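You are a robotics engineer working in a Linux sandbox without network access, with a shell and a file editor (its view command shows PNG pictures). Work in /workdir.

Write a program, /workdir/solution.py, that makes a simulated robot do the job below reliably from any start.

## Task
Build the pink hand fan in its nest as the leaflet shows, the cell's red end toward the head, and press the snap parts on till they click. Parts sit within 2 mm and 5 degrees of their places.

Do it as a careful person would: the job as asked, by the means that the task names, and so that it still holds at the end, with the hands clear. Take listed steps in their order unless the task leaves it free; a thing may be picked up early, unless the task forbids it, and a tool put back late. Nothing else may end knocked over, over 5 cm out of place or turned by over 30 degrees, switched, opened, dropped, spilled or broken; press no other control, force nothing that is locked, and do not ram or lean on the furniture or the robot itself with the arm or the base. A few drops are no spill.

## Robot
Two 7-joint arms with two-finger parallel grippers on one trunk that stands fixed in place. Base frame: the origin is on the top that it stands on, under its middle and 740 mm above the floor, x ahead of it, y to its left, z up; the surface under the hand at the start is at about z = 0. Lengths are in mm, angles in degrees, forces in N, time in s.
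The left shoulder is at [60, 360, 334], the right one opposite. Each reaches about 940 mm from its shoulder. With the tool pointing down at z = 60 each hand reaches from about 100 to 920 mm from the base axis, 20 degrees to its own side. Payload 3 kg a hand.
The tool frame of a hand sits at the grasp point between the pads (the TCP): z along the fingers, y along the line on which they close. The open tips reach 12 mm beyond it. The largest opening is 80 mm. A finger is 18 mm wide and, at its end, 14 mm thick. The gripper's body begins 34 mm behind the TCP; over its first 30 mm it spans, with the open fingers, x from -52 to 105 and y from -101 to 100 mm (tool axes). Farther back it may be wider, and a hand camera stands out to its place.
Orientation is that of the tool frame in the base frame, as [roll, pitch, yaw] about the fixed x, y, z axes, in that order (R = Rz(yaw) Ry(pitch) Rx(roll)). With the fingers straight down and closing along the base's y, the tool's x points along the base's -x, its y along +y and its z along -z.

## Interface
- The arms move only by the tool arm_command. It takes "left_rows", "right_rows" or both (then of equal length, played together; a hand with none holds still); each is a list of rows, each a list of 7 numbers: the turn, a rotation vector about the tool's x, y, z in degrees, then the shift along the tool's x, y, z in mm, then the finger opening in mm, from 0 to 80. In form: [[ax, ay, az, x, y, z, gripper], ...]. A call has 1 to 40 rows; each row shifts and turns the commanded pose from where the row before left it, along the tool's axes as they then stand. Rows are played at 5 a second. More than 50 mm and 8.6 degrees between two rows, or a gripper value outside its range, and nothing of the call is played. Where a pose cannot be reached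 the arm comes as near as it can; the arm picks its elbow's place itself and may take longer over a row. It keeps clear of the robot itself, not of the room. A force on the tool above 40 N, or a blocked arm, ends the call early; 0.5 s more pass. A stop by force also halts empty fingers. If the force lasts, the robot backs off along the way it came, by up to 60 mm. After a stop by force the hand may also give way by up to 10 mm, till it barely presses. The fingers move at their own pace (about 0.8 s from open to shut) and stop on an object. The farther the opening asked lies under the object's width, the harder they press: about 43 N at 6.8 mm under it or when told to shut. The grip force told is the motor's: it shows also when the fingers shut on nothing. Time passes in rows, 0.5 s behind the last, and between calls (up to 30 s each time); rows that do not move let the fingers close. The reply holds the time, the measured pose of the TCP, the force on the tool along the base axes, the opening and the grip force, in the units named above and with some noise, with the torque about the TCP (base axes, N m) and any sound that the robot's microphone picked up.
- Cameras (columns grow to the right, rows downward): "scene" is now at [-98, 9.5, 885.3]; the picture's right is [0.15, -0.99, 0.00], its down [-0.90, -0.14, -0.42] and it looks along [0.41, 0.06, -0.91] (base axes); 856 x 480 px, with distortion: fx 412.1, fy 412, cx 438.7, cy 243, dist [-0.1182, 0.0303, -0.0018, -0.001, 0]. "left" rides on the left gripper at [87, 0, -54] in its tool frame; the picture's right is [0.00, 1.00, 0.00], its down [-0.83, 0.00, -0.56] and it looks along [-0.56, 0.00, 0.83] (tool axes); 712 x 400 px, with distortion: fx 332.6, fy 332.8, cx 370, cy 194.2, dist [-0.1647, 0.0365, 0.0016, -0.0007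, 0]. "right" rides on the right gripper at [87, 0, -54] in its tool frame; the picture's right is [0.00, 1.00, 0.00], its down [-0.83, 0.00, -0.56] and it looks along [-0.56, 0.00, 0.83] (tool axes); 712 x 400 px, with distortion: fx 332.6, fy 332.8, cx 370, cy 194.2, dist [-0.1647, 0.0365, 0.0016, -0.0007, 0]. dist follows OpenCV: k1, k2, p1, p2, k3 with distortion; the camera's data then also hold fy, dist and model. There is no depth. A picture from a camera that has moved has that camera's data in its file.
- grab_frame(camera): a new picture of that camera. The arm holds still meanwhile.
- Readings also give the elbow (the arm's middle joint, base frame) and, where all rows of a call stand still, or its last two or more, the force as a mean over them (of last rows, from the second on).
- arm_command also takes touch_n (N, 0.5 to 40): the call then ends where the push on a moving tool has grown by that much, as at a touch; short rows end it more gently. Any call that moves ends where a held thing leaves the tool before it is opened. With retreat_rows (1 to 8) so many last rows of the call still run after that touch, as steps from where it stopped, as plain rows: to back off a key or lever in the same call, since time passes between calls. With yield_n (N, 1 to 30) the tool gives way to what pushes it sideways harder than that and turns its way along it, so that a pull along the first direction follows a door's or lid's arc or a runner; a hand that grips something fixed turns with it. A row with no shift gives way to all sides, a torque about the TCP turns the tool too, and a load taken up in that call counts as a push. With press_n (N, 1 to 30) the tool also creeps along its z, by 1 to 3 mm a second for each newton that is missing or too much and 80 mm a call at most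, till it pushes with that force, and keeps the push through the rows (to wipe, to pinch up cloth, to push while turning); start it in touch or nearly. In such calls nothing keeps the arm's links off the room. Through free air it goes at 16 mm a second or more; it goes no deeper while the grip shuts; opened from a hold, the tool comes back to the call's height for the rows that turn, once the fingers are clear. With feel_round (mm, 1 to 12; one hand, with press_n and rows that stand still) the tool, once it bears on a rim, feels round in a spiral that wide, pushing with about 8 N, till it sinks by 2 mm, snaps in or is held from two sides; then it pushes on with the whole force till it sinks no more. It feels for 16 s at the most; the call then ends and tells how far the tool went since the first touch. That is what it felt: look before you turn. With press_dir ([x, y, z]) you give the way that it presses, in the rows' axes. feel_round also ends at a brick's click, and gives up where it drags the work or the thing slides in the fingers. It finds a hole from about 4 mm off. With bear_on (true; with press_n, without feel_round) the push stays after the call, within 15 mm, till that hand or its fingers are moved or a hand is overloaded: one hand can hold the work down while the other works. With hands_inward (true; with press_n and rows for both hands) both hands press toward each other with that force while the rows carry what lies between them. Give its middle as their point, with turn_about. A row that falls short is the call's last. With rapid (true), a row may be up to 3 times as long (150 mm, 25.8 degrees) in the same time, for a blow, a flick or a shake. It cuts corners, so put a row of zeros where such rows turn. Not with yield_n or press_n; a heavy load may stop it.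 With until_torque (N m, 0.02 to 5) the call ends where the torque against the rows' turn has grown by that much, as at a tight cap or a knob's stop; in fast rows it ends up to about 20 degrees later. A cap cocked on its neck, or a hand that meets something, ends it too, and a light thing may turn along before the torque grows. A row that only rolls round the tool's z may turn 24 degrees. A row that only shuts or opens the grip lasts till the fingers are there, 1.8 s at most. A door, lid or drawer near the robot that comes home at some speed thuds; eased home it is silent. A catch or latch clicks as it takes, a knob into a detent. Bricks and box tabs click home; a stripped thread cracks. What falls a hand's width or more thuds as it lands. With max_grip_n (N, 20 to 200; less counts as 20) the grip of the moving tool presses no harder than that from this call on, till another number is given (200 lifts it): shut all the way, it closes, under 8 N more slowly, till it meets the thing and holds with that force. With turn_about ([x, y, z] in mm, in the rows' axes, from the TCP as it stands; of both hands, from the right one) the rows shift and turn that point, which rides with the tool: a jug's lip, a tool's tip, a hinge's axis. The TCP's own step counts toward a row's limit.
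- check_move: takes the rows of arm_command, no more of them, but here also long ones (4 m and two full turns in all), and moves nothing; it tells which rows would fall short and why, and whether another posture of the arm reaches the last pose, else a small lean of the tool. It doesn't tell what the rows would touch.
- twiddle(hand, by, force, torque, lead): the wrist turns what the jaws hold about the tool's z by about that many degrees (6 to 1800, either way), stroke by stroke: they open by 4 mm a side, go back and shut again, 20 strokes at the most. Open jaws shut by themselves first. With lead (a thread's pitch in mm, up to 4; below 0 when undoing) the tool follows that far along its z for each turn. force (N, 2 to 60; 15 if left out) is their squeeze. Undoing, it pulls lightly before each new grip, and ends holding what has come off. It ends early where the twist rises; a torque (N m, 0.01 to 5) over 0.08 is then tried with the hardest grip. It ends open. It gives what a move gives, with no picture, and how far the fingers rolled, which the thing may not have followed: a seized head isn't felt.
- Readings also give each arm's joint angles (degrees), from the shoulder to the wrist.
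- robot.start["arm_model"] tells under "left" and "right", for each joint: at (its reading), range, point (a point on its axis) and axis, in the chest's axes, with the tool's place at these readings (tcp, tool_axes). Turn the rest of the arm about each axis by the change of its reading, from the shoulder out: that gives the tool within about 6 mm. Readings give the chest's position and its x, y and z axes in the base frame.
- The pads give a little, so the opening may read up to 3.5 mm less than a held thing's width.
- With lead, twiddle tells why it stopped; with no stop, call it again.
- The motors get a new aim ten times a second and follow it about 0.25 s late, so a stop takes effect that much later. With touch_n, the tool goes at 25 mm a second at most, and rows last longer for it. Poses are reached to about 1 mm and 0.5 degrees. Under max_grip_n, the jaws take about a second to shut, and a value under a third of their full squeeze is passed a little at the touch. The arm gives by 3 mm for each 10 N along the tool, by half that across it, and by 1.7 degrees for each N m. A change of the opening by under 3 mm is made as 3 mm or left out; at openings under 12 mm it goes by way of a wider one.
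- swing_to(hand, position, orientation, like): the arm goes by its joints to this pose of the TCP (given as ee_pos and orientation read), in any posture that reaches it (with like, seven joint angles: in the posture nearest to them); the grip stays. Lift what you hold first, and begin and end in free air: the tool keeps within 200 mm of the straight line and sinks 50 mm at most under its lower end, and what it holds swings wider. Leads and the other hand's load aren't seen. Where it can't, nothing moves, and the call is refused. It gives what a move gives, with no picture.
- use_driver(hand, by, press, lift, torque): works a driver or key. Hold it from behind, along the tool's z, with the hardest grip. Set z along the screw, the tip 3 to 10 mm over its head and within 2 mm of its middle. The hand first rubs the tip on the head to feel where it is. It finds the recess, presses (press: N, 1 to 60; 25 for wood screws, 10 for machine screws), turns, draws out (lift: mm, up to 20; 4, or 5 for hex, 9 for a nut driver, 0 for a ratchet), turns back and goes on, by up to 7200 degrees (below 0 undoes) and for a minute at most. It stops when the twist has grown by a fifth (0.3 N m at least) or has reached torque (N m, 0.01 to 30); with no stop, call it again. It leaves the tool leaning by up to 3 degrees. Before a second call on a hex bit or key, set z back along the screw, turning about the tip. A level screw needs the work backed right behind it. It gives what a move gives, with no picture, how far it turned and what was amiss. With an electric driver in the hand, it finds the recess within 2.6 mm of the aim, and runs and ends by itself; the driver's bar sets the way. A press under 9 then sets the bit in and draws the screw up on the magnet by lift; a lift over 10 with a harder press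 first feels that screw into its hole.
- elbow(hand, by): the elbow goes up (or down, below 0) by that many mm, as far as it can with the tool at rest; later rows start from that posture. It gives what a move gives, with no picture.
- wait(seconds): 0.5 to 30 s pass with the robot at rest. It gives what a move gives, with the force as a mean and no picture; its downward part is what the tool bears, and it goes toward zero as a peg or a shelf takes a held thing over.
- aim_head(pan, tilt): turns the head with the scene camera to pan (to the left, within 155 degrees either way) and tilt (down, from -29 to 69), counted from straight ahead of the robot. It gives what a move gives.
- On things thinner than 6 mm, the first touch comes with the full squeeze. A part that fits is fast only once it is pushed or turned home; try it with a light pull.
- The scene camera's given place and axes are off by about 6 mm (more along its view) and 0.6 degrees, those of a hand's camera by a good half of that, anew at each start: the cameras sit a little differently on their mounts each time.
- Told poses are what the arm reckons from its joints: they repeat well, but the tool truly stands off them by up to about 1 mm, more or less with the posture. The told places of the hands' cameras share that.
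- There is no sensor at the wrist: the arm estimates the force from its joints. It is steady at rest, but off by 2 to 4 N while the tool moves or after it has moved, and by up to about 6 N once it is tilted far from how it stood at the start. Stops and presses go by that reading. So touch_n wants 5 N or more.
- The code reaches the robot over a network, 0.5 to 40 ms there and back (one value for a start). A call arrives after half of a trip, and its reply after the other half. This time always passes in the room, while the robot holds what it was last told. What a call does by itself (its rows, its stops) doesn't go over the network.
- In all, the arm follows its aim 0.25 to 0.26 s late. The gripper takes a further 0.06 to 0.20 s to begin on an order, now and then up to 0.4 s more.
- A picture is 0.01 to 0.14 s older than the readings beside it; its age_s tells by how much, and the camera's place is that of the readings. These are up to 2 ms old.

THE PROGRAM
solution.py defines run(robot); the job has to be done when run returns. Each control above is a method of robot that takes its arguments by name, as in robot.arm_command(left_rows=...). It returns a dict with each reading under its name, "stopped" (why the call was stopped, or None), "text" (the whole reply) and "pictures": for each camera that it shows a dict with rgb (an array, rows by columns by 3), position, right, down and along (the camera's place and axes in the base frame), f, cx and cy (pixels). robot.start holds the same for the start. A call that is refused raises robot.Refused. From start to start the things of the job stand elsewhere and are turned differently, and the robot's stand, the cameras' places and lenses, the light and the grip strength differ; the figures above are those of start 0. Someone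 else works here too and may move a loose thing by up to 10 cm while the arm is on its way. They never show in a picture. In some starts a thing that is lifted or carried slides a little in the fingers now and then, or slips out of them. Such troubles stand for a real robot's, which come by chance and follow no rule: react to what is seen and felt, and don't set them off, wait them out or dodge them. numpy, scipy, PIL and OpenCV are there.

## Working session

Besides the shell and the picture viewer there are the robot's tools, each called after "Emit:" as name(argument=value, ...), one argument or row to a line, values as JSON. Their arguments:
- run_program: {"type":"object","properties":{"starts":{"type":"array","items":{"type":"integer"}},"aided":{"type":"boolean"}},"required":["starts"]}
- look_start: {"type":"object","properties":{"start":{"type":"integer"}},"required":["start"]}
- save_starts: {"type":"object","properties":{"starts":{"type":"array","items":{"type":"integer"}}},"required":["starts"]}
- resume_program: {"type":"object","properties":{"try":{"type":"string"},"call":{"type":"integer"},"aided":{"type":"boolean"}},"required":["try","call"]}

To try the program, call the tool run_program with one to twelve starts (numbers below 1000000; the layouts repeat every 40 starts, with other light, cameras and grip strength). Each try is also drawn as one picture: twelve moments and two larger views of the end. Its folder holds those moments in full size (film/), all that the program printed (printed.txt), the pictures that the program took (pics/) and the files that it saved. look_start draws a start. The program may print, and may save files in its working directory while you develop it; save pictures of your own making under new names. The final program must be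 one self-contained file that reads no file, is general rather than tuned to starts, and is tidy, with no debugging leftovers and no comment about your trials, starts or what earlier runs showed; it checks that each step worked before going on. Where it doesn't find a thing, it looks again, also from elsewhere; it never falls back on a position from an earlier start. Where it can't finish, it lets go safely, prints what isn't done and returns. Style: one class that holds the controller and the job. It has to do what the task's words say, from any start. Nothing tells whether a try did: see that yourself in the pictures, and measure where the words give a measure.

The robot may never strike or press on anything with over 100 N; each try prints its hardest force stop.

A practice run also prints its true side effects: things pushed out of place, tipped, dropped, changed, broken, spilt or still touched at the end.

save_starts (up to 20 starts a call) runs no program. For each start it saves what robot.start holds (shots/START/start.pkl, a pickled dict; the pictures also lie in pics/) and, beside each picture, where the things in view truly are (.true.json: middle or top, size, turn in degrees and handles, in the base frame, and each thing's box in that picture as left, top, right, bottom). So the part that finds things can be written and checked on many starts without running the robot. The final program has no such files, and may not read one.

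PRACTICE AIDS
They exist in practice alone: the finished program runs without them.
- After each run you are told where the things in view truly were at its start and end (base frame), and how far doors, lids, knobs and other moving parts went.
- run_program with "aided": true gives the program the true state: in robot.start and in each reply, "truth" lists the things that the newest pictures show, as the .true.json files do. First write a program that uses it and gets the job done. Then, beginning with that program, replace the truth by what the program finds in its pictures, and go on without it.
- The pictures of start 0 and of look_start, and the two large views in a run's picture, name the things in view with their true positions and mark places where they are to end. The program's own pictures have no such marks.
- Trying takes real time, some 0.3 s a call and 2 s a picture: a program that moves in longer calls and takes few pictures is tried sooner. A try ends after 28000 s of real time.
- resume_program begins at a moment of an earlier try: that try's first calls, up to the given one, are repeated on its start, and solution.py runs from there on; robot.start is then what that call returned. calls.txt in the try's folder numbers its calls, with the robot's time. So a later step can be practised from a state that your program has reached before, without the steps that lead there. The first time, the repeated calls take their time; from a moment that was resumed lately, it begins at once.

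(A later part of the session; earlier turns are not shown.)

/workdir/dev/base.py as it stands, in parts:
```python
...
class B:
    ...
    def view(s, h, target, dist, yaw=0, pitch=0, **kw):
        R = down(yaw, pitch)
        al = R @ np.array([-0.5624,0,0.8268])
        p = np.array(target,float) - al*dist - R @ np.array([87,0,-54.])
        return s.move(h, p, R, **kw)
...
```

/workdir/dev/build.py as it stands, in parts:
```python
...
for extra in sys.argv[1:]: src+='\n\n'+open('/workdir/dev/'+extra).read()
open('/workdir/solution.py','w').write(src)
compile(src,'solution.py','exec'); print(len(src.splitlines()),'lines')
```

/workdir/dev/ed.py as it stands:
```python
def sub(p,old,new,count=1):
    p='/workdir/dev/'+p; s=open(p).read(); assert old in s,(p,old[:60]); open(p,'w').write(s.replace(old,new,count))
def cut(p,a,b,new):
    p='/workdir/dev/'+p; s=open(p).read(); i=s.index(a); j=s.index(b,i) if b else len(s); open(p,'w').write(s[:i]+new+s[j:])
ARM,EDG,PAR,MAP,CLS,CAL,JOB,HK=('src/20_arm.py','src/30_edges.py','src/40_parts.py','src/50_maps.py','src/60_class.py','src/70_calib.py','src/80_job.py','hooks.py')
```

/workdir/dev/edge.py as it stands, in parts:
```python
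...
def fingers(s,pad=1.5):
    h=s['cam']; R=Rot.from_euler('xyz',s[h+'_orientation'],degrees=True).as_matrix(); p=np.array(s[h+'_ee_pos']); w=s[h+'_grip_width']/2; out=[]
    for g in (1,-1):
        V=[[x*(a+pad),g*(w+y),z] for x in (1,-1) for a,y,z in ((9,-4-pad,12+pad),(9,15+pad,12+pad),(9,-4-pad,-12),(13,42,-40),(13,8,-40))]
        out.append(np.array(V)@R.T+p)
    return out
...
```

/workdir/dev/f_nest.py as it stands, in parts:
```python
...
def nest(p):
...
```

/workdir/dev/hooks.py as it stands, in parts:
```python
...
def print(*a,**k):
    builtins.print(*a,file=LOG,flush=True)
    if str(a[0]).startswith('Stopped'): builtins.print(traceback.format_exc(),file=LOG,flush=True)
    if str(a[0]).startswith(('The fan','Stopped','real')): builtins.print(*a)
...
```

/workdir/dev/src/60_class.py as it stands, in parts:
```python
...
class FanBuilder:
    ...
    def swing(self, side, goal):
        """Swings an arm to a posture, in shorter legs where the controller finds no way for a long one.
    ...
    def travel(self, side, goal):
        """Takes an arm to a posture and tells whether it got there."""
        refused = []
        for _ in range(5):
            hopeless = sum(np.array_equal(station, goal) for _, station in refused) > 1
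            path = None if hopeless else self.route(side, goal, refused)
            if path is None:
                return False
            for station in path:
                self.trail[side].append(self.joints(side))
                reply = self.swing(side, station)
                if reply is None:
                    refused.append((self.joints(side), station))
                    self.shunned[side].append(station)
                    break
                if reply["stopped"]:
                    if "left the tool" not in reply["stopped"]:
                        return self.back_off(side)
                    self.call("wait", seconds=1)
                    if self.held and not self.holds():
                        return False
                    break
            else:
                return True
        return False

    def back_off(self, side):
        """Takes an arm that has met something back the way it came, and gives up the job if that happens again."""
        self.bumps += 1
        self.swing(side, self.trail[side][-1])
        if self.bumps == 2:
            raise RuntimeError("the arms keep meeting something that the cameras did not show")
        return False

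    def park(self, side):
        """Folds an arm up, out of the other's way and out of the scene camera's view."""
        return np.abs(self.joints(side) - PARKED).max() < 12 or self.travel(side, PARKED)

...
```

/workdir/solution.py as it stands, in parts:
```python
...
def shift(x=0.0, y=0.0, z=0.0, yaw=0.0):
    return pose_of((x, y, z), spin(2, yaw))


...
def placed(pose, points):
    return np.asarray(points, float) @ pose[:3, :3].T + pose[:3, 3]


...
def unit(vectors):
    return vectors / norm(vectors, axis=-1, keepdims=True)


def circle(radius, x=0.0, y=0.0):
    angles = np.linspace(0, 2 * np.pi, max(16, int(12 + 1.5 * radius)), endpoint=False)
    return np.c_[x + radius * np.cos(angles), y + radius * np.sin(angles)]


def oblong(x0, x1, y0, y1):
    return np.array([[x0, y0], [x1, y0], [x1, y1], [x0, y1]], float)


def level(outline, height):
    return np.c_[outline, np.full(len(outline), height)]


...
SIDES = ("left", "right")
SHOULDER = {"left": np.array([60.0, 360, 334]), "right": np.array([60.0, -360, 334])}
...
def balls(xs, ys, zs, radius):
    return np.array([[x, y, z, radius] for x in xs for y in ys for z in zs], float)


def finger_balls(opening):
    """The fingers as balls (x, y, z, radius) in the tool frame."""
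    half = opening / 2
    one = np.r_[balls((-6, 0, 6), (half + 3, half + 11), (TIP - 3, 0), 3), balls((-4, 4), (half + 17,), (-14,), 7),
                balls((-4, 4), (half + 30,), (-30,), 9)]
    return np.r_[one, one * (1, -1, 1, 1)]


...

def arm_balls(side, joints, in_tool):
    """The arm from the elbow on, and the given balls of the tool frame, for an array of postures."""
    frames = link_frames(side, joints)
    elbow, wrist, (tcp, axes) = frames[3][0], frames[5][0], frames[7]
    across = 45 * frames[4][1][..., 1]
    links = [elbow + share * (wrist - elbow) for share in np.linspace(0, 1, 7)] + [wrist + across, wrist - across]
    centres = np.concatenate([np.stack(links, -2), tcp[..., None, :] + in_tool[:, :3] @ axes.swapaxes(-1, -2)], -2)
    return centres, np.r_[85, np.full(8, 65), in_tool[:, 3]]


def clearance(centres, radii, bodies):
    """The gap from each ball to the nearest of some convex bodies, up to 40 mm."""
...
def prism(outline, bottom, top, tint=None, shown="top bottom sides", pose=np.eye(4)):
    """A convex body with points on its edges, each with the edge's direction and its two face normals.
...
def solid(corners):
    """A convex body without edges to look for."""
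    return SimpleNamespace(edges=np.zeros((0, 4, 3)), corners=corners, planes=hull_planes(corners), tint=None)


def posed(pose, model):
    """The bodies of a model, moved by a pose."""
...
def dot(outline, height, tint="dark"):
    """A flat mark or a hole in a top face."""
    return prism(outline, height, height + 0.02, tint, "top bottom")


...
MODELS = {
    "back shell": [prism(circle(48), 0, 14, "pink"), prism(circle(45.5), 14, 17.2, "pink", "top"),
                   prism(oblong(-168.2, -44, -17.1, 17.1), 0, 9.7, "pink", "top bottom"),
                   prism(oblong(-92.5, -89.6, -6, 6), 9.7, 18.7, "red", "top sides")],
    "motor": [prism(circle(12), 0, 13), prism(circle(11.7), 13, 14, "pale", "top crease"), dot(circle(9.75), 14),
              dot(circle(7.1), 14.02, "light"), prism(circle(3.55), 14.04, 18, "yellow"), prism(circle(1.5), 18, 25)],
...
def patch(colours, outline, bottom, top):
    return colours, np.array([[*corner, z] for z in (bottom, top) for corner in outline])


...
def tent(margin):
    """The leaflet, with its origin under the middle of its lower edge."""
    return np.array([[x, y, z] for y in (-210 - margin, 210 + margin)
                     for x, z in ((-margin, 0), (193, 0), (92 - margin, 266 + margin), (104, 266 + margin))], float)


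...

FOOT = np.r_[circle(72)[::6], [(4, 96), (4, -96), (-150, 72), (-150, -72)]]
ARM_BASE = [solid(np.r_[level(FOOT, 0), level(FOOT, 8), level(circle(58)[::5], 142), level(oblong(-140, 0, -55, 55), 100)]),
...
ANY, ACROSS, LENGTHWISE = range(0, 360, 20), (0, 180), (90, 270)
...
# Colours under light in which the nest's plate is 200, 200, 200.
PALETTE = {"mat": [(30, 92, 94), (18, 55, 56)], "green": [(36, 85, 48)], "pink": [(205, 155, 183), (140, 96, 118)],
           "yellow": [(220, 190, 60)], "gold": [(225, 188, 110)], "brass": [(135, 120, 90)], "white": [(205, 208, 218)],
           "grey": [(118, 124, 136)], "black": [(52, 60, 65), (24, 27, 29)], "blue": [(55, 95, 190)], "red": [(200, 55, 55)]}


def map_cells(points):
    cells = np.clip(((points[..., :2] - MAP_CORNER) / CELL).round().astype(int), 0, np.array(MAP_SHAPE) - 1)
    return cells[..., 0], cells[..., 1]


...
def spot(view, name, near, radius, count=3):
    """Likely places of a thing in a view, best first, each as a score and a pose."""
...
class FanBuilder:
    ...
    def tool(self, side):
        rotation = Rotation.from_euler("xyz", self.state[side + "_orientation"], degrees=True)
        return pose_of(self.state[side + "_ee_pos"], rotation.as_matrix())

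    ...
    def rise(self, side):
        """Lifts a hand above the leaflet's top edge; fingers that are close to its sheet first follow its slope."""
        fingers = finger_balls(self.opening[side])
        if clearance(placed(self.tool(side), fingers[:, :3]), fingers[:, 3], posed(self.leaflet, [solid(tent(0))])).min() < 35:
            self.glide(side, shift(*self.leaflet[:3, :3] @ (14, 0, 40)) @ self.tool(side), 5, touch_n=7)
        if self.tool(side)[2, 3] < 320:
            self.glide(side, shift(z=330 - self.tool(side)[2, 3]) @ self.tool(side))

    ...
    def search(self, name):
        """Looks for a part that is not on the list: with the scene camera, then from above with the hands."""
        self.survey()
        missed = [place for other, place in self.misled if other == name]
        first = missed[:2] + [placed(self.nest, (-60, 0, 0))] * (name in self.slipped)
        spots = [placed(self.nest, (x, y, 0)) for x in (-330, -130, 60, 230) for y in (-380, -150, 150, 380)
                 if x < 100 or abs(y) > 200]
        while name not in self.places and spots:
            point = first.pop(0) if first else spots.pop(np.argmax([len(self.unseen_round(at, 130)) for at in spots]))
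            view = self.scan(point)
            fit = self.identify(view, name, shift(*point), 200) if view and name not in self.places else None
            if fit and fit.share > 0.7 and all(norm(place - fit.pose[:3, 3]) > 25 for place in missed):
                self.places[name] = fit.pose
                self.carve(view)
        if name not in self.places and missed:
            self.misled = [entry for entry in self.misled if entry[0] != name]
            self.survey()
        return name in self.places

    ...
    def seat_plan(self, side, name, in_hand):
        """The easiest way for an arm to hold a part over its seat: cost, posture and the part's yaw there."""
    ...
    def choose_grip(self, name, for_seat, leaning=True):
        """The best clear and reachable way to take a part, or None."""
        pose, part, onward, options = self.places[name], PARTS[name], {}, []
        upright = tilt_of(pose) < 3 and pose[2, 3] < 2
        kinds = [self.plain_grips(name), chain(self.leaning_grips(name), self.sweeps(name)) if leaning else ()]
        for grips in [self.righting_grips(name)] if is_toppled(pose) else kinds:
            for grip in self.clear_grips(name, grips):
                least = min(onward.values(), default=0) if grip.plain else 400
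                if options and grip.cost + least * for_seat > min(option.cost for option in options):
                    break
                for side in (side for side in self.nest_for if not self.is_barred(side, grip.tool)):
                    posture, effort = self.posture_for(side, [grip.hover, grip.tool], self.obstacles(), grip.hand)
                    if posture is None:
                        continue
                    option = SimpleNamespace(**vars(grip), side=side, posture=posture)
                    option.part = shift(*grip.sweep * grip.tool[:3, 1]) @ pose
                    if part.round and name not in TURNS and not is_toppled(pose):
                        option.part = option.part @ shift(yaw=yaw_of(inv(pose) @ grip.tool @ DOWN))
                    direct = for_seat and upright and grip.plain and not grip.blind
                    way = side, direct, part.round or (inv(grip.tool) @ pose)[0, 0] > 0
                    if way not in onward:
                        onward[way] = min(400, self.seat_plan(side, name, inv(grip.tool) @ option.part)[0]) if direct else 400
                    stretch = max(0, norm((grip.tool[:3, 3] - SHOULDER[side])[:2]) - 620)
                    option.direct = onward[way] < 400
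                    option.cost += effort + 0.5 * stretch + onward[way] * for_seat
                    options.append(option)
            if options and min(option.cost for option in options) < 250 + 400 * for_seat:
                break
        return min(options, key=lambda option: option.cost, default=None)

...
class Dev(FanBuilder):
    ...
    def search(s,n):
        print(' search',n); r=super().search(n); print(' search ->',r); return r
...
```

```bash
cd /workdir/dev; cat > /tmp/e.py <<'E'
from ed import *
sub(CLS,'''                    if "left the tool" not in reply["stopped"]:
                        return self.back_off(side)
''','''                    if "left the tool" not in reply["stopped"]:
                        self.shunned[side].append(station)
                        return self.back_off(side, reply["stopped"])
''')
cut(CLS,'    def back_off(','    def park(','''    def back_off(self, side, reason):
        """Takes a stopped arm back the way it came, and gives up the job when it has met something twice."""
        self.bumps += "near the robot's body" not in reason
        self.swing(side, self.trail[side][-1])
        if self.bumps == 2:
            raise RuntimeError("the arms keep meeting something that the cameras did not show")
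        return False

''')
E
./ee; cat > t_tmp.py <<'E'
import glob,re,collections
snap={'clamp ring','rotor','front guard','badge','cell','handle shell','push button'}
C=collections.Counter(); F=collections.defaultdict(list)
for f in sorted(glob.glob('/workdir/runs/03[2-8]_*/log.txt')+glob.glob('/workdir/runs/04*/log.txt')):
    name=None; P=[]
    for l in open(f):
        if l.startswith('====='): name=' '.join(l.split()[1:-2]); P=[]
        elif l.startswith(' take'): P=[]
        elif l.startswith(' press'): P.append(l)
        elif l.startswith(' insert') and name in snap:
            ok=l.split()[1]; key=(name,ok,tuple(p.split()[1] for p in P)); C[key]+=1
            if P and P[-1].split()[1]=='False': print(f[14:28],name,ok,[p[7:150] for p in P])
            if P: F[name].append(max(int(x) for p in P for x in re.findall(r'/(-?\d+)',p)))
for k,v in sorted(C.items()): print(k,v)
print({k:max(v) for k,v in F.items()})
E
python t_tmp.py; cat src/00_head.py src/10_geom.py src/30_edges.py
```

```text
('badge', 'True', ('True',)) 92
('cell', 'False', ()) 2
('cell', 'True', ('True',)) 91
('clamp ring', 'True', ('True',)) 94
('front guard', 'False', ()) 3
('front guard', 'True', ('True',)) 93
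('handle shell', 'False', ()) 17
('handle shell', 'True', ('True',)) 88
('push button', 'False', ()) 6
('push button', 'True', ('True',)) 87
('rotor', 'False', ()) 1
('rotor', 'True', ('False', 'True')) 1
('rotor', 'True', ('True',)) 92
{'clamp ring': 26, 'rotor': 29, 'front guard': 25, 'badge': 30, 'cell': 16, 'handle shell': 25, 'push button': 16}
"""Builds the pink hand fan in its nest.

Lengths are in mm, angles in degrees, forces in N. A pose is a 4 x 4 matrix.
"""
from contextlib import suppress
from itertools import chain, islice, product
from types import SimpleNamespace

import cv2
import numpy as np
from numpy.linalg import inv, norm
from scipy.ndimage import gaussian_filter1d
from scipy.sparse.csgraph import dijkstra
from scipy.spatial import ConvexHull
from scipy.spatial.distance import cdist
from scipy.spatial.transform import Rotation


# ---------------------------------------------------------------- geometry

def spin(axis, angle):
    """Rotation matrices about the x (0), y (1) or z (2) axis for an array of angles."""
    angle = np.radians(angle)
    i, j = (axis + 1) % 3, (axis + 2) % 3
    matrix = np.zeros(np.shape(angle) + (3, 3))
    matrix[..., axis, axis] = 1
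    matrix[..., i, i] = matrix[..., j, j] = np.cos(angle)
    matrix[..., j, i] = np.sin(angle)
    matrix[..., i, j] = -np.sin(angle)
    return matrix


def pose_of(position, rotation):
    pose = np.eye(4)
    pose[:3, :3], pose[:3, 3] = rotation, position
    return pose


def shift(x=0.0, y=0.0, z=0.0, yaw=0.0):
    return pose_of((x, y, z), spin(2, yaw))


def turn(axis, angle):
    return pose_of((0, 0, 0), spin(axis, angle))


def nudge(six):
    """The pose for a shift and a rotation vector."""
    return pose_of(six[:3], cv2.Rodrigues(np.radians(six[3:6]))[0])


def turn_vector(pose):
    return Rotation.from_matrix(pose[:3, :3]).as_rotvec(degrees=True)


def placed(pose, points):
    return np.asarray(points, float) @ pose[:3, :3].T + pose[:3, 3]


def bearing(vector):
    return np.degrees(np.arctan2(vector[1], vector[0]))


def yaw_of(pose):
    return bearing(pose[:, 0])


def tilt_of(pose):
    return np.degrees(np.arccos(np.clip(pose[2, 2], -1, 1)))


def wrapped(angle, period=360):
    return (angle + period / 2) % period - period / 2


def unit(vectors):
    return vectors / norm(vectors, axis=-1, keepdims=True)


def circle(radius, x=0.0, y=0.0):
    angles = np.linspace(0, 2 * np.pi, max(16, int(12 + 1.5 * radius)), endpoint=False)
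    return np.c_[x + radius * np.cos(angles), y + radius * np.sin(angles)]


def oblong(x0, x1, y0, y1):
    return np.array([[x0, y0], [x1, y0], [x1, y1], [x0, y1]], float)


def level(outline, height):
    return np.c_[outline, np.full(len(outline), height)]


def sector(inner, outer, start, end):
    angles = np.radians(np.linspace(start, end, 9))
    arc = np.c_[np.cos(angles), np.sin(angles)]
    return np.r_[outer * arc, inner * arc[::-1]]


# ---------------------------------------------------------------- edge models

# Weights of red, green and blue under which a thing stands out from what lies round it.
TINTS = {"pink": (1, -1, 0), "light": (0.4, 0.3, 0.3), "dark": (-0.3, -0.4, -0.3), "yellow": (0.6, 0.4, -1),
         "blue": (-0.3, -0.7, 1), "red": (1, -0.7, -0.3), "green": (0.5, 0.6, -1.2), "black": (0.5, -1, 0),
         "pale": (1, 0, 0)}


def prism(outline, bottom, top, tint=None, shown="top bottom sides", pose=np.eye(4)):
    """A convex body with points on its edges, each with the edge's direction and its two face normals.

    shown names the edges to look for. "crease" adds the top rim where both of its faces are in view;
    "face" is the top rim where only the top face is.
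    """
    up, edges = np.array([0, 0, 1.0]), []
    steps = np.c_[np.roll(outline, -1, 0) - outline, np.zeros(len(outline))]
    normals = np.cross(unit(steps), up)
    for i, (corner, step) in enumerate(zip(np.c_[outline, np.zeros(len(outline))], steps)):
        count = max(1, round(norm(step) / min(5, 1 + norm(step) / 8)))
        for point in corner + step * (np.arange(count)[:, None] + 0.5) / count:
            if "top" in shown or "face" in shown:
                edges.append([point + top * up, unit(step), normals[i], up])
            if "bottom" in shown:
                edges.append([point + bottom * up, unit(step), normals[i], -up])
        if "sides" in shown:
            count = int(np.clip((top - bottom) / 3, 1, 16))
            edges += [[corner + up * (bottom + (top - bottom) * (k + 0.5) / count), up, normals[i], normals[i - 1]]
                      for k in range(count)]
    edges = np.array(edges).reshape(-1, 4, 3)
    corners = np.array([[*corner, z] for z in (bottom, top) for corner in outline])
    body = SimpleNamespace(edges=edges, corners=corners, planes=hull_planes(corners), tint=tint,
                           crease=("crease" in shown) & (edges[:, 3, 2] == 1), face="face" in shown)
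    return posed(pose, [body])[0]


def hull_planes(corners):
    return np.unique(ConvexHull(corners).equations.round(5), axis=0)


def solid(corners):
    """A convex body without edges to look for."""
    return SimpleNamespace(edges=np.zeros((0, 4, 3)), corners=corners, planes=hull_planes(corners), tint=None)


def posed(pose, model):
    """The bodies of a model, moved by a pose."""
    moved = []
    for body in model:
        body = SimpleNamespace(**vars(body))
        body.corners, body.planes, body.edges = placed(pose, body.corners), body.planes @ inv(pose), body.edges @ pose[:3, :3].T
        body.edges[:, 0] += pose[:3, 3]
        moved.append(body)
    return moved


def entry(planes, rays):
    """Where rays from the origin enter a convex body, in their own lengths; infinite where they miss it."""
    slope = rays @ planes[:, :3].T
    depth = -planes[:, 3] / np.where(np.abs(slope) < 1e-9, 1e-9, slope)
    first, last = np.where(slope < 0, depth, 0).max(1), np.where(slope >= 0, depth, np.inf).min(1)
    return np.where(first < last, first, np.inf)


def finger_bodies(opening):
    """The fingers, a little enlarged, in the tool frame."""
    profile = ((10.5, -1.5, 13.5), (10.5, 16, 13.5), (10.5, -1.5, -12), (14, 42, -40), (14, 8, -40))
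    return [solid(np.array([[side * x, sign * (opening / 2 + y), z] for side in (1, -1) for x, y, z in profile]))
            for sign in (1, -1)]


def told_pose(picture):
    axes = np.transpose([picture["right"], picture["down"], picture["along"]])
    return pose_of(picture["position"], Rotation.from_matrix(axes).as_matrix())


def project(view, points):
    """Pixels of points that are given in the camera's frame."""
    x, y = points[..., 0] / points[..., 2], points[..., 1] / points[..., 2]
    k1, k2, p1, p2 = view.dist[:4]
    r2 = x * x + y * y
    radial = 1 + k1 * r2 + k2 * r2 * r2
    bent = [x * radial + 2 * p1 * x * y + p2 * (r2 + 2 * x * x), y * radial + 2 * p2 * x * y + p1 * (r2 + 2 * y * y)]
    return np.stack(bent, -1) * view.focal + view.centre


def in_sight(view, points, border=4):
    """Which points, given in the camera's frame, fall into the picture."""
    ahead = points[..., 2] > 0.5 * norm(points, axis=-1)
    pixels = project(view, np.where(ahead[..., None], points, (0, 0, 1)))
    return ahead & (pixels > border).all(-1) & (pixels < np.array(view.rgb.shape[1::-1]) - 1 - border).all(-1)


def visible_edges(view, model):
    """Points, directions, outward normals and tints of the edges that a model in the camera's frame shows."""
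    found = []
    for body in (body for body in model if body.tint):
        point, along, first, second = body.edges.transpose(1, 0, 2)
        sees_first, sees_second = (first * point).sum(1) < 0, (second * point).sum(1) < 0
        crease = body.crease & sees_first & sees_second
        keep = ((sees_first != sees_second) | crease) & (sees_second | (not body.face)) & in_sight(view, point)
        point, along, crease = point[keep], along[keep], crease[keep]
        outward = unit(np.cross(point, along))
        outward *= np.sign((outward * (first[keep] + second[keep] * ~crease[:, None])).sum(1))[:, None]
        keep = np.ones(len(point), bool)
        for other in model + view.covers:
            if other is not body and len(point):
                outside = entry(other.planes, point + 0.8 * outward)
                keep &= np.minimum(outside, entry(other.planes, point - 0.8 * outward)) > 1 - 2 / norm(point, axis=1)
                if other.tint == body.tint and not other.face:
                    keep &= crease | np.isinf(outside)
        tints = np.where(crease[:, None], TINTS["light"], TINTS[body.tint])
        found.append(np.stack([point, along, outward, tints], 1)[keep])
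    return np.concatenate(found).transpose(1, 0, 2)


def find_edges(view, model, pose, reach):
    """Looks across each edge of a model, up to reach pixels either way, for the step that the picture shows."""
    point, along, outward, tints = visible_edges(view, posed(pose, model))
    pixel = project(view, point)
    tangent = unit(project(view, point + 0.1 * along) - pixel)
    normal = tangent[:, ::-1] * (1, -1)
    normal *= np.sign(((project(view, point + 0.1 * outward) - pixel) * normal).sum(1))[:, None]
    offsets = np.arange(-reach - 2, reach + 2.1, 0.5)
    line = pixel[:, None] + normal[:, None] * offsets[:, None]
    profile = np.zeros(line.shape[:2] + (3,))
    for aside in (-1.5, 0, 1.5) if len(point) else ():
        spots = (line + aside * tangent[:, None]).astype(np.float32)
        profile += cv2.remap(view.rgb, spots, None, cv2.INTER_LINEAR, borderMode=cv2.BORDER_REPLICATE) / 3
    fall = -2 * gaussian_filter1d(profile, 1.6, order=1, axis=1)
    drop = (fall * tints[:, None]).sum(2)
    peak = (drop[:, 1:-1] >= drop[:, :-2]) & (drop[:, 1:-1] >= drop[:, 2:])
    merit = np.where(peak, drop[:, 1:-1] * np.exp(-0.5 * (offsets[1:-1] / reach) ** 2), 0)
    best = merit.argmax(1) + 1
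    before, top, after = (drop[np.arange(len(best)), best + k] for k in (-1, 0, 1))
    offset = offsets[best] + 0.25 * np.clip((before - after) / np.minimum(before - 2 * top + after, -1e-6), -1, 1)
    weight = np.clip(top / 6, 0, 1) * (top > 1.5) * (merit.max(1) > 0)
    return placed(inv(pose), point), pixel + normal * offset[:, None], normal, weight


def fit_edges(views, model, poses_for, spread, reaches):
    """Fits the numbers, each expected within its spread of 0, from which poses_for gives the model in each camera.

    Returns them with the share of the model's visible edge points that the pictures bear out, and their count.
    """
    spread, numbers = np.asarray(spread, float), np.zeros(len(spread))

    def misses(values):
        return np.concatenate([((project(view, placed(pose, point)) - pixel) * normal).sum(1) for view, pose,
                               (point, pixel, normal, _) in zip(views, poses_for(values * spread), edges)])

    for reach in reaches:
        edges = [find_edges(view, model, pose, reach) for view, pose in zip(views, poses_for(numbers * spread))]
        strength, miss = np.concatenate([edge[3] for edge in edges]), misses(numbers)
        slopes = np.array([(misses(numbers + step) - miss) / 1e-3 for step in 1e-3 * np.eye(len(spread))]).T
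        change = np.zeros(len(spread))
        for scale in reach * np.array([1, 0.5, 0.25, 0.17, 0.17, 0.17]):
            weighted = slopes.T * strength ** 2 / (scale ** 2 + (miss + slopes @ change) ** 2)
            change = -np.linalg.solve(weighted @ slopes + np.eye(len(spread)), weighted @ miss + numbers)
        numbers = numbers + change
    agree = (np.abs(misses(numbers)) < 0.8) & (strength > 0.3)
    return numbers * spread, agree.sum() / max(len(agree), 1), agree.sum()


def fit_pose(views, model, pose, spread, reaches=(8, 5, 3, 2.5)):
    """Refines the pose of a model; spread is its doubt along and about the model's x, y and z."""
    cameras = [inv(view.pose) @ pose for view in views]
    six, share, count = fit_edges(views, model, lambda six: [camera @ nudge(six) for camera in cameras], spread, reaches)
    return SimpleNamespace(pose=pose @ nudge(six), share=share, count=count)



def edge_field(view):
    """For each pixel the direction of its edge as a doubled angle, so that it reads the same on any background."""
    smooth = cv2.GaussianBlur(view.rgb, (0, 0), 0.9)
    across, down = cv2.Sobel(smooth, -1, 1, 0) / 8, cv2.Sobel(smooth, -1, 0, 1) / 8
    field = np.dstack([(across ** 2 - down ** 2).sum(2), 2 * (across * down).sum(2)])
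    return field / ((across ** 2 + down ** 2).sum(2, keepdims=True) + 25)


def shows(view, body):
    """How plainly, from 0 to 1, a view shows the edges of a body that is given in the camera's frame."""
    point, along = body.edges[:, 0], body.edges[:, 1]
    pixels = project(view, point)
    across, down = unit(project(view, point + 0.1 * along) - pixels).T
    field = cv2.remap(edge_field(view), pixels[None].astype(np.float32), None, cv2.INTER_LINEAR)[0]
    return (field[:, 0] * (down ** 2 - across ** 2) - 2 * field[:, 1] * across * down).mean()


def follow(before, after, model, moves):
    """How well each of some moves takes the edges of a model, given in the camera's frame, from one view to another."""
    first, second = edge_field(before), edge_field(after)
    rows, columns = np.nonzero(norm(first, axis=2) > 0.4)
    pixels = (np.c_[columns, rows] - before.centre) / before.focal
    rays = np.c_[cv2.undistortPoints(pixels[:, None], np.eye(3), np.asarray(before.dist, float))[:, 0], np.ones(len(rows))]
    depth = np.min([entry(body.planes - (0, 0, 0, 0.9), rays) for body in model], 0)
    depth[np.min([entry(body.planes, rays) for body in before.covers], 0) < depth + 3] = np.inf
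    keep = np.flatnonzero(np.isfinite(depth))
    keep = keep[::1 + len(keep) // 1200]
    points, wanted = rays[keep] * depth[keep, None], first[rows[keep], columns[keep]]
    pixels = project(after, np.array([placed(move, points) for move in moves])).astype(np.float32)
    return (cv2.remap(second, pixels, None, cv2.INTER_LINEAR) * wanted).sum((1, 2)) / (wanted ** 2).sum()
```

```bash
cd /workdir; cat dev/build.py; cat > dev/lint.py <<'E'
import ast,re,collections,sys
src=open('/workdir/solution.py').read(); tree=ast.parse(src)
words=collections.Counter(re.findall(r'[A-Za-z_]\w*',re.sub(r'""".*?"""|#[^\n]*','',src,flags=re.S)))
print('once:',[w for w,c in words.items() if c==1 and re.search(rf'(def {w}\(|^{w} =|import .*\b{w}\b|self\.{w} =)',src,re.M)])
for f in ast.walk(tree):
    if isinstance(f,ast.FunctionDef):
        st={n.id for n in ast.walk(f) if isinstance(n,ast.Name) and isinstance(n.ctx,ast.Store)}|{a.arg for a in f.args.args}
        ld={n.id for n in ast.walk(f) if isinstance(n,ast.Name) and isinstance(n.ctx,ast.Load)}
        if st-ld-{'_','self'}: print('unused in',f.name,st-ld-{'_','self'})
L=src.split('\n'); print(len(L),'lines; >120:',sum(len(l)>120 for l in L),'max',max(map(len,L)),'triple blanks',src.count('\n\n\n\n'))
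if sys.argv[1:]:
    for i,l in enumerate(L,1):
        if len(l)>120: print(i,len(l),l)
E
python dev/build.py; python dev/lint.py all; grep -c "insert False" runs/0{32,33,34,35,36,37,38,41,42,43}_*/log.txt | grep -v ":[01]$"
```

```text
import glob,sys,re
src=''.join(open(f).read() for f in sorted(glob.glob('/workdir/dev/src/*.py')))
src=re.sub(r'class FanBuilder\(FanBuilder\):  #JOIN\n','',src)
for extra in sys.argv[1:]: src+='\n\n'+open('/workdir/dev/'+extra).read()
open('/workdir/solution.py','w').write(src)
compile(src,'solution.py','exec'); print(len(src.splitlines()),'lines')
1794 lines
once: ['__init__', 'run']
1795 lines; >120: 29 max 129 triple blanks 2
175 122 HAND_BALLS = np.r_[balls((-9, 9), np.linspace(-92, 92, 11), (-45,), 11), balls((0,), np.linspace(-74, 74, 7), (-72,), 31),
177 128                    balls((-35,), (0,), (-63,), 17), balls((93.5,), (-12, 12), (-50.5,), 2), balls((107,), (-12, 12), (-68,), 2),
272 128         body.corners, body.planes, body.edges = placed(pose, body.corners), body.planes @ inv(pose), body.edges @ pose[:3, :3].T
389 121     six, share, count = fit_edges(views, model, lambda six: [camera @ nudge(six) for camera in cameras], spread, reaches)
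416 123     rays = np.c_[cv2.undistortPoints(pixels[:, None], np.eye(3), np.asarray(before.dist, float))[:, 0], np.ones(len(rows))]
488 124     "motor": topples([prism(circle(12), 0, 14, "pale"), *MODELS["motor"][2:5], prism(circle(1.5), 18, 25, "pale", "sides")],
489 126                      (1, 90), mark=MODELS["motor"][3], look=[patch("white grey black brass", circle(10), 8, 18)], plain=0.75),
494 128     "handle shell": topples(MODELS["handle shell"], (1, 90), (1, -90), (1, 180), mark=dot(oblong(-57.6, 57.6, -15.2, 15.2), 0)),
518 125     "switch board": [patch("green", oblong(-20, 12, -12, 12), 0, 1.6), patch("black green grey", oblong(-6, 6, -6, 6), 2, 9),
524 121 TURNS = {"cell rest": (180, 10), "back shell": (360, 8), "rotor": (60, 10), "cell": (360, 15), "switch board": (360, 20),
543 124 ARM_BASE = [solid(np.r_[level(FOOT, 0), level(FOOT, 8), level(circle(58)[::5], 142), level(oblong(-140, 0, -55, 55), 100)]),
546 123 ROBOT_BODY = [prism(circle(54), 0, 47), prism(oblong(-45, 45, -36, 36), 47, 87), prism(oblong(-130, 76, -28, 28), 87, 110),
580 123     "motor": part((0, 3), 0.5, hold(24, 6.8, 14, yaws=ANY), *(hold(24, tips, 14, yaws=ANY) for tips in (1, 5)), turns=ANY),
635 125            "grey": [(118, 124, 136)], "black": [(52, 60, 65), (24, 27, 29)], "blue": [(55, 95, 190)], "red": [(200, 55, 55)]}
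1100 127         if clearance(placed(self.tool(side), fingers[:, :3]), fingers[:, 3], posed(self.leaflet, [solid(tent(0))])).min() < 35:
1145 125         view.covers = view.covers + leaflet * bool((leaflet[0].corners[:, 2] > 0.5 * norm(leaflet[0].corners, axis=1)).all())
1149 125             options = [(score * 0.6 ** sum(other == name and norm(place - pose[:3, 3]) < 25 for other, place in self.misled),
1205 121         """Fits a part's edges from a rough pose: flat on the mat or, where that suits them better, raised or leaning."""
1207 129         guesses = [guess @ shift(yaw=angle) for angle in range(0, 360, {"handle shell": 180, "switch board": 90}.get(name, 360))]
1217 121                     for start in (flat.pose, *guesses) for rise in (0, 10) for lean in leans), key=lambda fit: fit.count)
1352 121             sweep, along = hand * (36.5 - way.width / 2), np.sign(pitch) * 9 - (height - 0.7) / np.sin(np.radians(pitch))
1400 124                 clear.append(SimpleNamespace(**vars(grip), opening=opening, hover=hover, hand=hand, blind=blind, cost=cost))
1429 126                         onward[way] = min(400, self.seat_plan(side, name, inv(grip.tool) @ option.part)[0]) if direct else 400
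1484 123         """Whether a part is in a hand. If the fingers no longer stand at its width, it hangs lower, by a thinner place."""
1504 121         self.held = SimpleNamespace(side=grip.side, name=name, pose=in_hand, width=grip.width, rest=grip.rest, firm=True)
1510 122         """Grips and lifts a part, or only shifts it where the grip is meant for that. Tells whether it is in the hand."""
1591 125         awkward = {arm: 2 * np.maximum(np.abs(norm((spots - SHOULDER[arm])[:, :2], axis=1) - 480) - 140, 0) for arm in SIDES}
1638 124         """The pose of the back shell, which has some play in the nest, or of its place there, as a hand's view shows it."""
1753 121                     raise RuntimeError(f"the {name} " + ("can't be reached" if name in self.places else "was not found"))
runs/033_start217/log.txt:10
runs/035_start249/log.txt:7
runs/037_start284/log.txt:8
runs/041_start1022/log.txt:2
runs/042_start1054/log.txt:2
```

```bash
cd /workdir/dev; cp ../solution.py /tmp/before.py; cat ed.py | head -8; cat > /tmp/e.py <<'E'
from ed import *
HEAD='/workdir/dev/src/00_head.py'
sub(HEAD,'''Lengths are in mm, angles in degrees, forces in N. A pose is a 4 x 4 matrix.
''','''The scene camera finds the nest and the parts by their colours, and each hand's camera is calibrated on the nest.
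Part by part, in the leaflet's order, a hand then measures the part from close by, takes it, measures it again in
the fingers, lowers it into its seat by feel and, where it snaps, presses until the click is heard. A part that
has been moved, has slipped or lies awkwardly is sought again, set down on a free spot and taken anew.

Lengths are in mm, angles in degrees, forces in N. A pose is a 4 x 4 matrix.
''')
cut(ARM,'HAND_BALLS = np.r_[','def arm_balls','''HAND_BALLS = np.r_[balls((-9, 9), np.linspace(-92, 92, 11), (-45,), 11),
                   balls((0,), np.linspace(-74, 74, 7), (-72,), 31), balls((0,), (-84, 84), (-112,), 20),
                   balls((-50.5,), (-16.5, 16.5), (-46.5, -79.5), 2), balls((-35,), (0,), (-63,), 17),
                   balls((93.5,), (-12, 12), (-50.5,), 2), balls((107,), (-12, 12), (-68,), 2),
                   balls((89,), (0,), (-68,), 17), balls((58,), (0,), (-80,), 14),
                   balls((0,), (0,), (-125, -165, -205, -245), 52)]


''')
sub(EDG,'''        body.corners, body.planes, body.edges = placed(pose, body.corners), body.planes @ inv(pose), body.edges @ pose[:3, :3].T
''','''        body.corners, body.planes = placed(pose, body.corners), body.planes @ inv(pose)
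        body.edges = body.edges @ pose[:3, :3].T
''')
sub(EDG,'''for camera in cameras], spread, reaches)''','''for camera in cameras],
                                  spread, reaches)''')
sub(EDG,'''    rays = np.c_[cv2.undistortPoints(pixels[:, None], np.eye(3), np.asarray(before.dist, float))[:, 0], np.ones(len(rows))]
''','''    rays = level(cv2.undistortPoints(pixels[:, None], np.eye(3), np.asarray(before.dist, float))[:, 0], 1.0)
''')
sub(EDG,'count=count)\n\n\n\n','count=count)\n\n\n')
sub(PAR,'''*MODELS["motor"][2:5], prism(circle(1.5), 18, 25, "pale", "sides")],
                     (1, 90), mark=MODELS["motor"][3], look=[patch("white grey black brass", circle(10), 8, 18)], plain=0.75),''','''*MODELS["motor"][2:5],
                      prism(circle(1.5), 18, 25, "pale", "sides")], (1, 90), mark=MODELS["motor"][3],
                     look=[patch("white grey black brass", circle(10), 8, 18)], plain=0.75),''')
sub(PAR,'''(1, 180), mark=dot(oblong''','''(1, 180),
                            mark=dot(oblong''')
sub(PAR,'''0, 1.6), patch("black green grey", oblong(-6, 6, -6, 6), 2, 9),
                     patch("white grey", circle(2.5), 10, 19)],''','''0, 1.6),
                     patch("black green grey", oblong(-6, 6, -6, 6), 2, 9), patch("white grey", circle(2.5), 10, 19)],''')
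sub(PAR,'''"cell": (360, 15), "switch board": (360, 20),
         "handle shell": (180, 10)}''','''"cell": (360, 15),
         "switch board": (360, 20), "handle shell": (180, 10)}''')
sub(PAR,'''level(circle(58)[::5], 142), level(oblong(-140, 0, -55, 55), 100)]),''','''level(circle(58)[::5], 142),
                        level(oblong(-140, 0, -55, 55), 100)]),''')
sub(PAR,'''47, 87), prism(oblong(-130, 76, -28, 28), 87, 110),
              prism(circle(21),''','''47, 87),
              prism(oblong(-130, 76, -28, 28), 87, 110), prism(circle(21),''')
sub(PAR,'''for tips in (1, 5)), turns=ANY),''','''for tips in (1, 5)),
                  turns=ANY),''')
sub(PAR,'''FOOT = np.r_[''','''# The feet and shoulders of the arms, and the camera mast.
FOOT = np.r_[''')
cut(MAP,'PALETTE = {','def map_cells','''PALETTE = {"mat": [(30, 92, 94), (18, 55, 56)], "green": [(36, 85, 48)], "pink": [(205, 155, 183), (140, 96, 118)],
           "yellow": [(220, 190, 60)], "gold": [(225, 188, 110)], "brass": [(135, 120, 90)],
           "white": [(205, 208, 218)], "grey": [(118, 124, 136)], "black": [(52, 60, 65), (24, 27, 29)],
           "blue": [(55, 95, 190)], "red": [(200, 55, 55)]}


''')
sub(CAL,'''        fingers = finger_balls(self.opening[side])
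        if clearance(placed(self.tool(side), fingers[:, :3]), fingers[:, 3], posed(self.leaflet, [solid(tent(0))])).min() < 35:''','''        fingers, leaflet = finger_balls(self.opening[side]), posed(self.leaflet, [solid(tent(0))])
        if clearance(placed(self.tool(side), fingers[:, :3]), fingers[:, 3], leaflet).min() < 35:''')
sub(CAL,'''        view.covers = view.covers + leaflet * bool((leaflet[0].corners[:, 2] > 0.5 * norm(leaflet[0].corners, axis=1)).all())
''','''        if (unit(leaflet[0].corners)[:, 2] > 0.5).all():
            view.covers = view.covers + leaflet
''')
sub(CAL,'''            options = [(score * 0.6 ** sum(other == name and norm(place - pose[:3, 3]) < 25 for other, place in self.misled),
                        pose) for score, pose in spot(view, name, near, radius)
''','''            missed = [place for other, place in self.misled if other == name]
            options = [(score * 0.6 ** sum(norm(place - pose[:3, 3]) < 25 for place in missed), pose)
                       for score, pose in spot(view, name, near, radius)
''')
sub(CAL,'''flat on the mat or, where that suits them better, raised or leaning.''','''flat on the mat or, if that suits them better, raised or leaning.''')
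sub(CAL,'''        guesses = [guess @ shift(yaw=angle) for angle in range(0, 360, {"handle shell": 180, "switch board": 90}.get(name, 360))]
''','''        alike = {"handle shell": 180, "switch board": 90}.get(name, 360)
        guesses = [guess @ shift(yaw=angle) for angle in range(0, 360, alike)]
''')
sub(CAL,'''for lean in leans), key=lambda fit: fit.count)''','''for lean in leans),
                   key=lambda fit: fit.count)''')
sub(JOB,'''            sweep, along = hand * (36.5 - way.width / 2), np.sign(pitch) * 9 - (height - 0.7) / np.sin(np.radians(pitch))
''','''            sweep = hand * (36.5 - way.width / 2)
            along = np.sign(pitch) * 9 - (height - 0.7) / np.sin(np.radians(pitch))
''')
sub(JOB,'''hover=hover, hand=hand, blind=blind, cost=cost))''','''hover=hover, hand=hand, blind=blind,
                                             cost=cost))''')
sub(JOB,'''                    if way not in onward:
                        onward[way] = min(400, self.seat_plan(side, name, inv(grip.tool) @ option.part)[0]) if direct else 400
''','''                    if way not in onward:
                        in_hand = inv(grip.tool) @ option.part
                        onward[way] = min(400, self.seat_plan(side, name, in_hand)[0]) if direct else 400
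''')
sub(JOB,'''If the fingers no longer stand at its width, it hangs lower, by a thinner place.''','''If the fingers have left its width, it hangs lower, by a thinner place.''')
sub(JOB,'''width=grip.width, rest=grip.rest, firm=True)''','''width=grip.width, rest=grip.rest,
                                    firm=True)''')
sub(JOB,'''where the grip is meant for that. Tells whether it is in the hand.''','''where the grip is meant for that. Tells whether it is held.''')
sub(JOB,'''        awkward = {arm: 2 * np.maximum(np.abs(norm((spots - SHOULDER[arm])[:, :2], axis=1) - 480) - 140, 0) for arm in SIDES}
''','''        awkward = {arm: 2 * np.maximum(np.abs(norm((spots - SHOULDER[arm])[:, :2], axis=1) - 480) - 140, 0)
                   for arm in SIDES}
''')
sub(JOB,'''"""The pose of the back shell, which has some play in the nest, or of its place there, as a hand's view shows it."""''','''"""The pose in a hand's view of the back shell, which has some play in the nest, or of its place there."""''')
sub(JOB,'''                    raise RuntimeError(f"the {name} " + ("can't be reached" if name in self.places else "was not found"))
''','''                    amiss = "can't be reached" if name in self.places else "was not found"
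                    raise RuntimeError(f"the {name} {amiss}")
''')
import re
s=open(MAP).read(); open(MAP,'w').write(s.rstrip('\n')+'\n\n')
E
./ee; cd ..; python dev/build.py; python dev/lint.py all; grep -n -B3 -A1 "^# -----" solution.py | grep -c "^[0-9]*-$"; python - <<'E'
import re
s=open('/workdir/solution.py').read()
for m in re.finditer(r'(\n+)( *# -{20,} [^\n]*)(\n+)',s): print(len(m[1]),len(m[3]),m[2][-40:])
print([m.start() for m in re.finditer(r'[^\n]\n    def ',s) if not s[m.start()-3:m.start()+1].endswith('"""')][:5], [s[m.start()-40:m.end()+20] for m in re.finditer(r'[^\n]\n\n?def ',s)])
E
```

```text
def sub(p,old,new,count=1):
    p='/workdir/dev/'+p; s=open(p).read(); assert old in s,(p,old[:60]); open(p,'w').write(s.replace(old,new,count))
def cut(p,a,b,new):
    p='/workdir/dev/'+p; s=open(p).read(); i=s.index(a); j=s.index(b,i) if b else len(s); open(p,'w').write(s[:i]+new+s[j:])
ARM,EDG,PAR,MAP,CLS,CAL,JOB,HK=('src/20_arm.py','src/30_edges.py','src/40_parts.py','src/50_maps.py','src/60_class.py','src/70_calib.py','src/80_job.py','hooks.py')
1794 lines
once: ['__init__', 'run']
1795 lines; >120: 29 max 129 triple blanks 2
175 122 HAND_BALLS = np.r_[balls((-9, 9), np.linspace(-92, 92, 11), (-45,), 11), balls((0,), np.linspace(-74, 74, 7), (-72,), 31),
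177 128                    balls((-35,), (0,), (-63,), 17), balls((93.5,), (-12, 12), (-50.5,), 2), balls((107,), (-12, 12), (-68,), 2),
272 128         body.corners, body.planes, body.edges = placed(pose, body.corners), body.planes @ inv(pose), body.edges @ pose[:3, :3].T
389 121     six, share, count = fit_edges(views, model, lambda six: [camera @ nudge(six) for camera in cameras], spread, reaches)
416 123     rays = np.c_[cv2.undistortPoints(pixels[:, None], np.eye(3), np.asarray(before.dist, float))[:, 0], np.ones(len(rows))]
488 124     "motor": topples([prism(circle(12), 0, 14, "pale"), *MODELS["motor"][2:5], prism(circle(1.5), 18, 25, "pale", "sides")],
489 126                      (1, 90), mark=MODELS["motor"][3], look=[patch("white grey black brass", circle(10), 8, 18)], plain=0.75),
494 128     "handle shell": topples(MODELS["handle shell"], (1, 90), (1, -90), (1, 180), mark=dot(oblong(-57.6, 57.6, -15.2, 15.2), 0)),
518 125     "switch board": [patch("green", oblong(-20, 12, -12, 12), 0, 1.6), patch("black green grey", oblong(-6, 6, -6, 6), 2, 9),
524 121 TURNS = {"cell rest": (180, 10), "back shell": (360, 8), "rotor": (60, 10), "cell": (360, 15), "switch board": (360, 20),
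543 124 ARM_BASE = [solid(np.r_[level(FOOT, 0), level(FOOT, 8), level(circle(58)[::5], 142), level(oblong(-140, 0, -55, 55), 100)]),
546 123 ROBOT_BODY = [prism(circle(54), 0, 47), prism(oblong(-45, 45, -36, 36), 47, 87), prism(oblong(-130, 76, -28, 28), 87, 110),
580 123     "motor": part((0, 3), 0.5, hold(24, 6.8, 14, yaws=ANY), *(hold(24, tips, 14, yaws=ANY) for tips in (1, 5)), turns=ANY),
635 125            "grey": [(118, 124, 136)], "black": [(52, 60, 65), (24, 27, 29)], "blue": [(55, 95, 190)], "red": [(200, 55, 55)]}
1100 127         if clearance(placed(self.tool(side), fingers[:, :3]), fingers[:, 3], posed(self.leaflet, [solid(tent(0))])).min() < 35:
1145 125         view.covers = view.covers + leaflet * bool((leaflet[0].corners[:, 2] > 0.5 * norm(leaflet[0].corners, axis=1)).all())
1149 125             options = [(score * 0.6 ** sum(other == name and norm(place - pose[:3, 3]) < 25 for other, place in self.misled),
1205 121         """Fits a part's edges from a rough pose: flat on the mat or, where that suits them better, raised or leaning."""
1207 129         guesses = [guess @ shift(yaw=angle) for angle in range(0, 360, {"handle shell": 180, "switch board": 90}.get(name, 360))]
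1217 121                     for start in (flat.pose, *guesses) for rise in (0, 10) for lean in leans), key=lambda fit: fit.count)
1352 121             sweep, along = hand * (36.5 - way.width / 2), np.sign(pitch) * 9 - (height - 0.7) / np.sin(np.radians(pitch))
1400 124                 clear.append(SimpleNamespace(**vars(grip), opening=opening, hover=hover, hand=hand, blind=blind, cost=cost))
1429 126                         onward[way] = min(400, self.seat_plan(side, name, inv(grip.tool) @ option.part)[0]) if direct else 400
1484 123         """Whether a part is in a hand. If the fingers no longer stand at its width, it hangs lower, by a thinner place."""
1504 121         self.held = SimpleNamespace(side=grip.side, name=name, pose=in_hand, width=grip.width, rest=grip.rest, firm=True)
1510 122         """Grips and lifts a part, or only shifts it where the grip is meant for that. Tells whether it is in the hand."""
1591 125         awkward = {arm: 2 * np.maximum(np.abs(norm((spots - SHOULDER[arm])[:, :2], axis=1) - 480) - 140, 0) for arm in SIDES}
1638 124         """The pose of the back shell, which has some play in the nest, or of its place there, as a hand's view shows it."""
1753 121                     raise RuntimeError(f"the {name} " + ("can't be reached" if name in self.places else "was not found"))
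17
3 2 ------------------------------- geometry
3 2 ------------------------------- the arms
3 2 ---------------------------- edge models
2 2 ----------------- the nest and the parts
2 2 ---------------------- maps of the table
4 2 ------------- the controller and the job
2 2 --------------- readings and short moves
2 2 ----------------------------- long moves
2 2 ------------------------------- pictures
2 2 ---------------------- finding the parts
1 2 ---------------- taking and setting down
2 2 ---------------------- fitting the parts
[] ['-------------------------------- geometry\n\ndef spin(axis, angle):\n ']Traceback (most recent call last):
  File "<string>", line 1, in <module>
    import sys; sys.path.insert(0,'.'); exec(open('/tmp/e.py').read())
                                        ~~~~^^^^^^^^^^^^^^^^^^^^^^^^^^
  File "<string>", line 3, in <module>
  File "/workdir/dev/ed.py", line 2, in sub
    p='/workdir/dev/'+p; s=open(p).read(); assert old in s,(p,old[:60]); open(p,'w').write(s.replace(old,new,count))
                           ~~~~^^^
FileNotFoundError: [Errno 2] No such file or directory: '/workdir/dev//workdir/dev/src/00_head.py'
```

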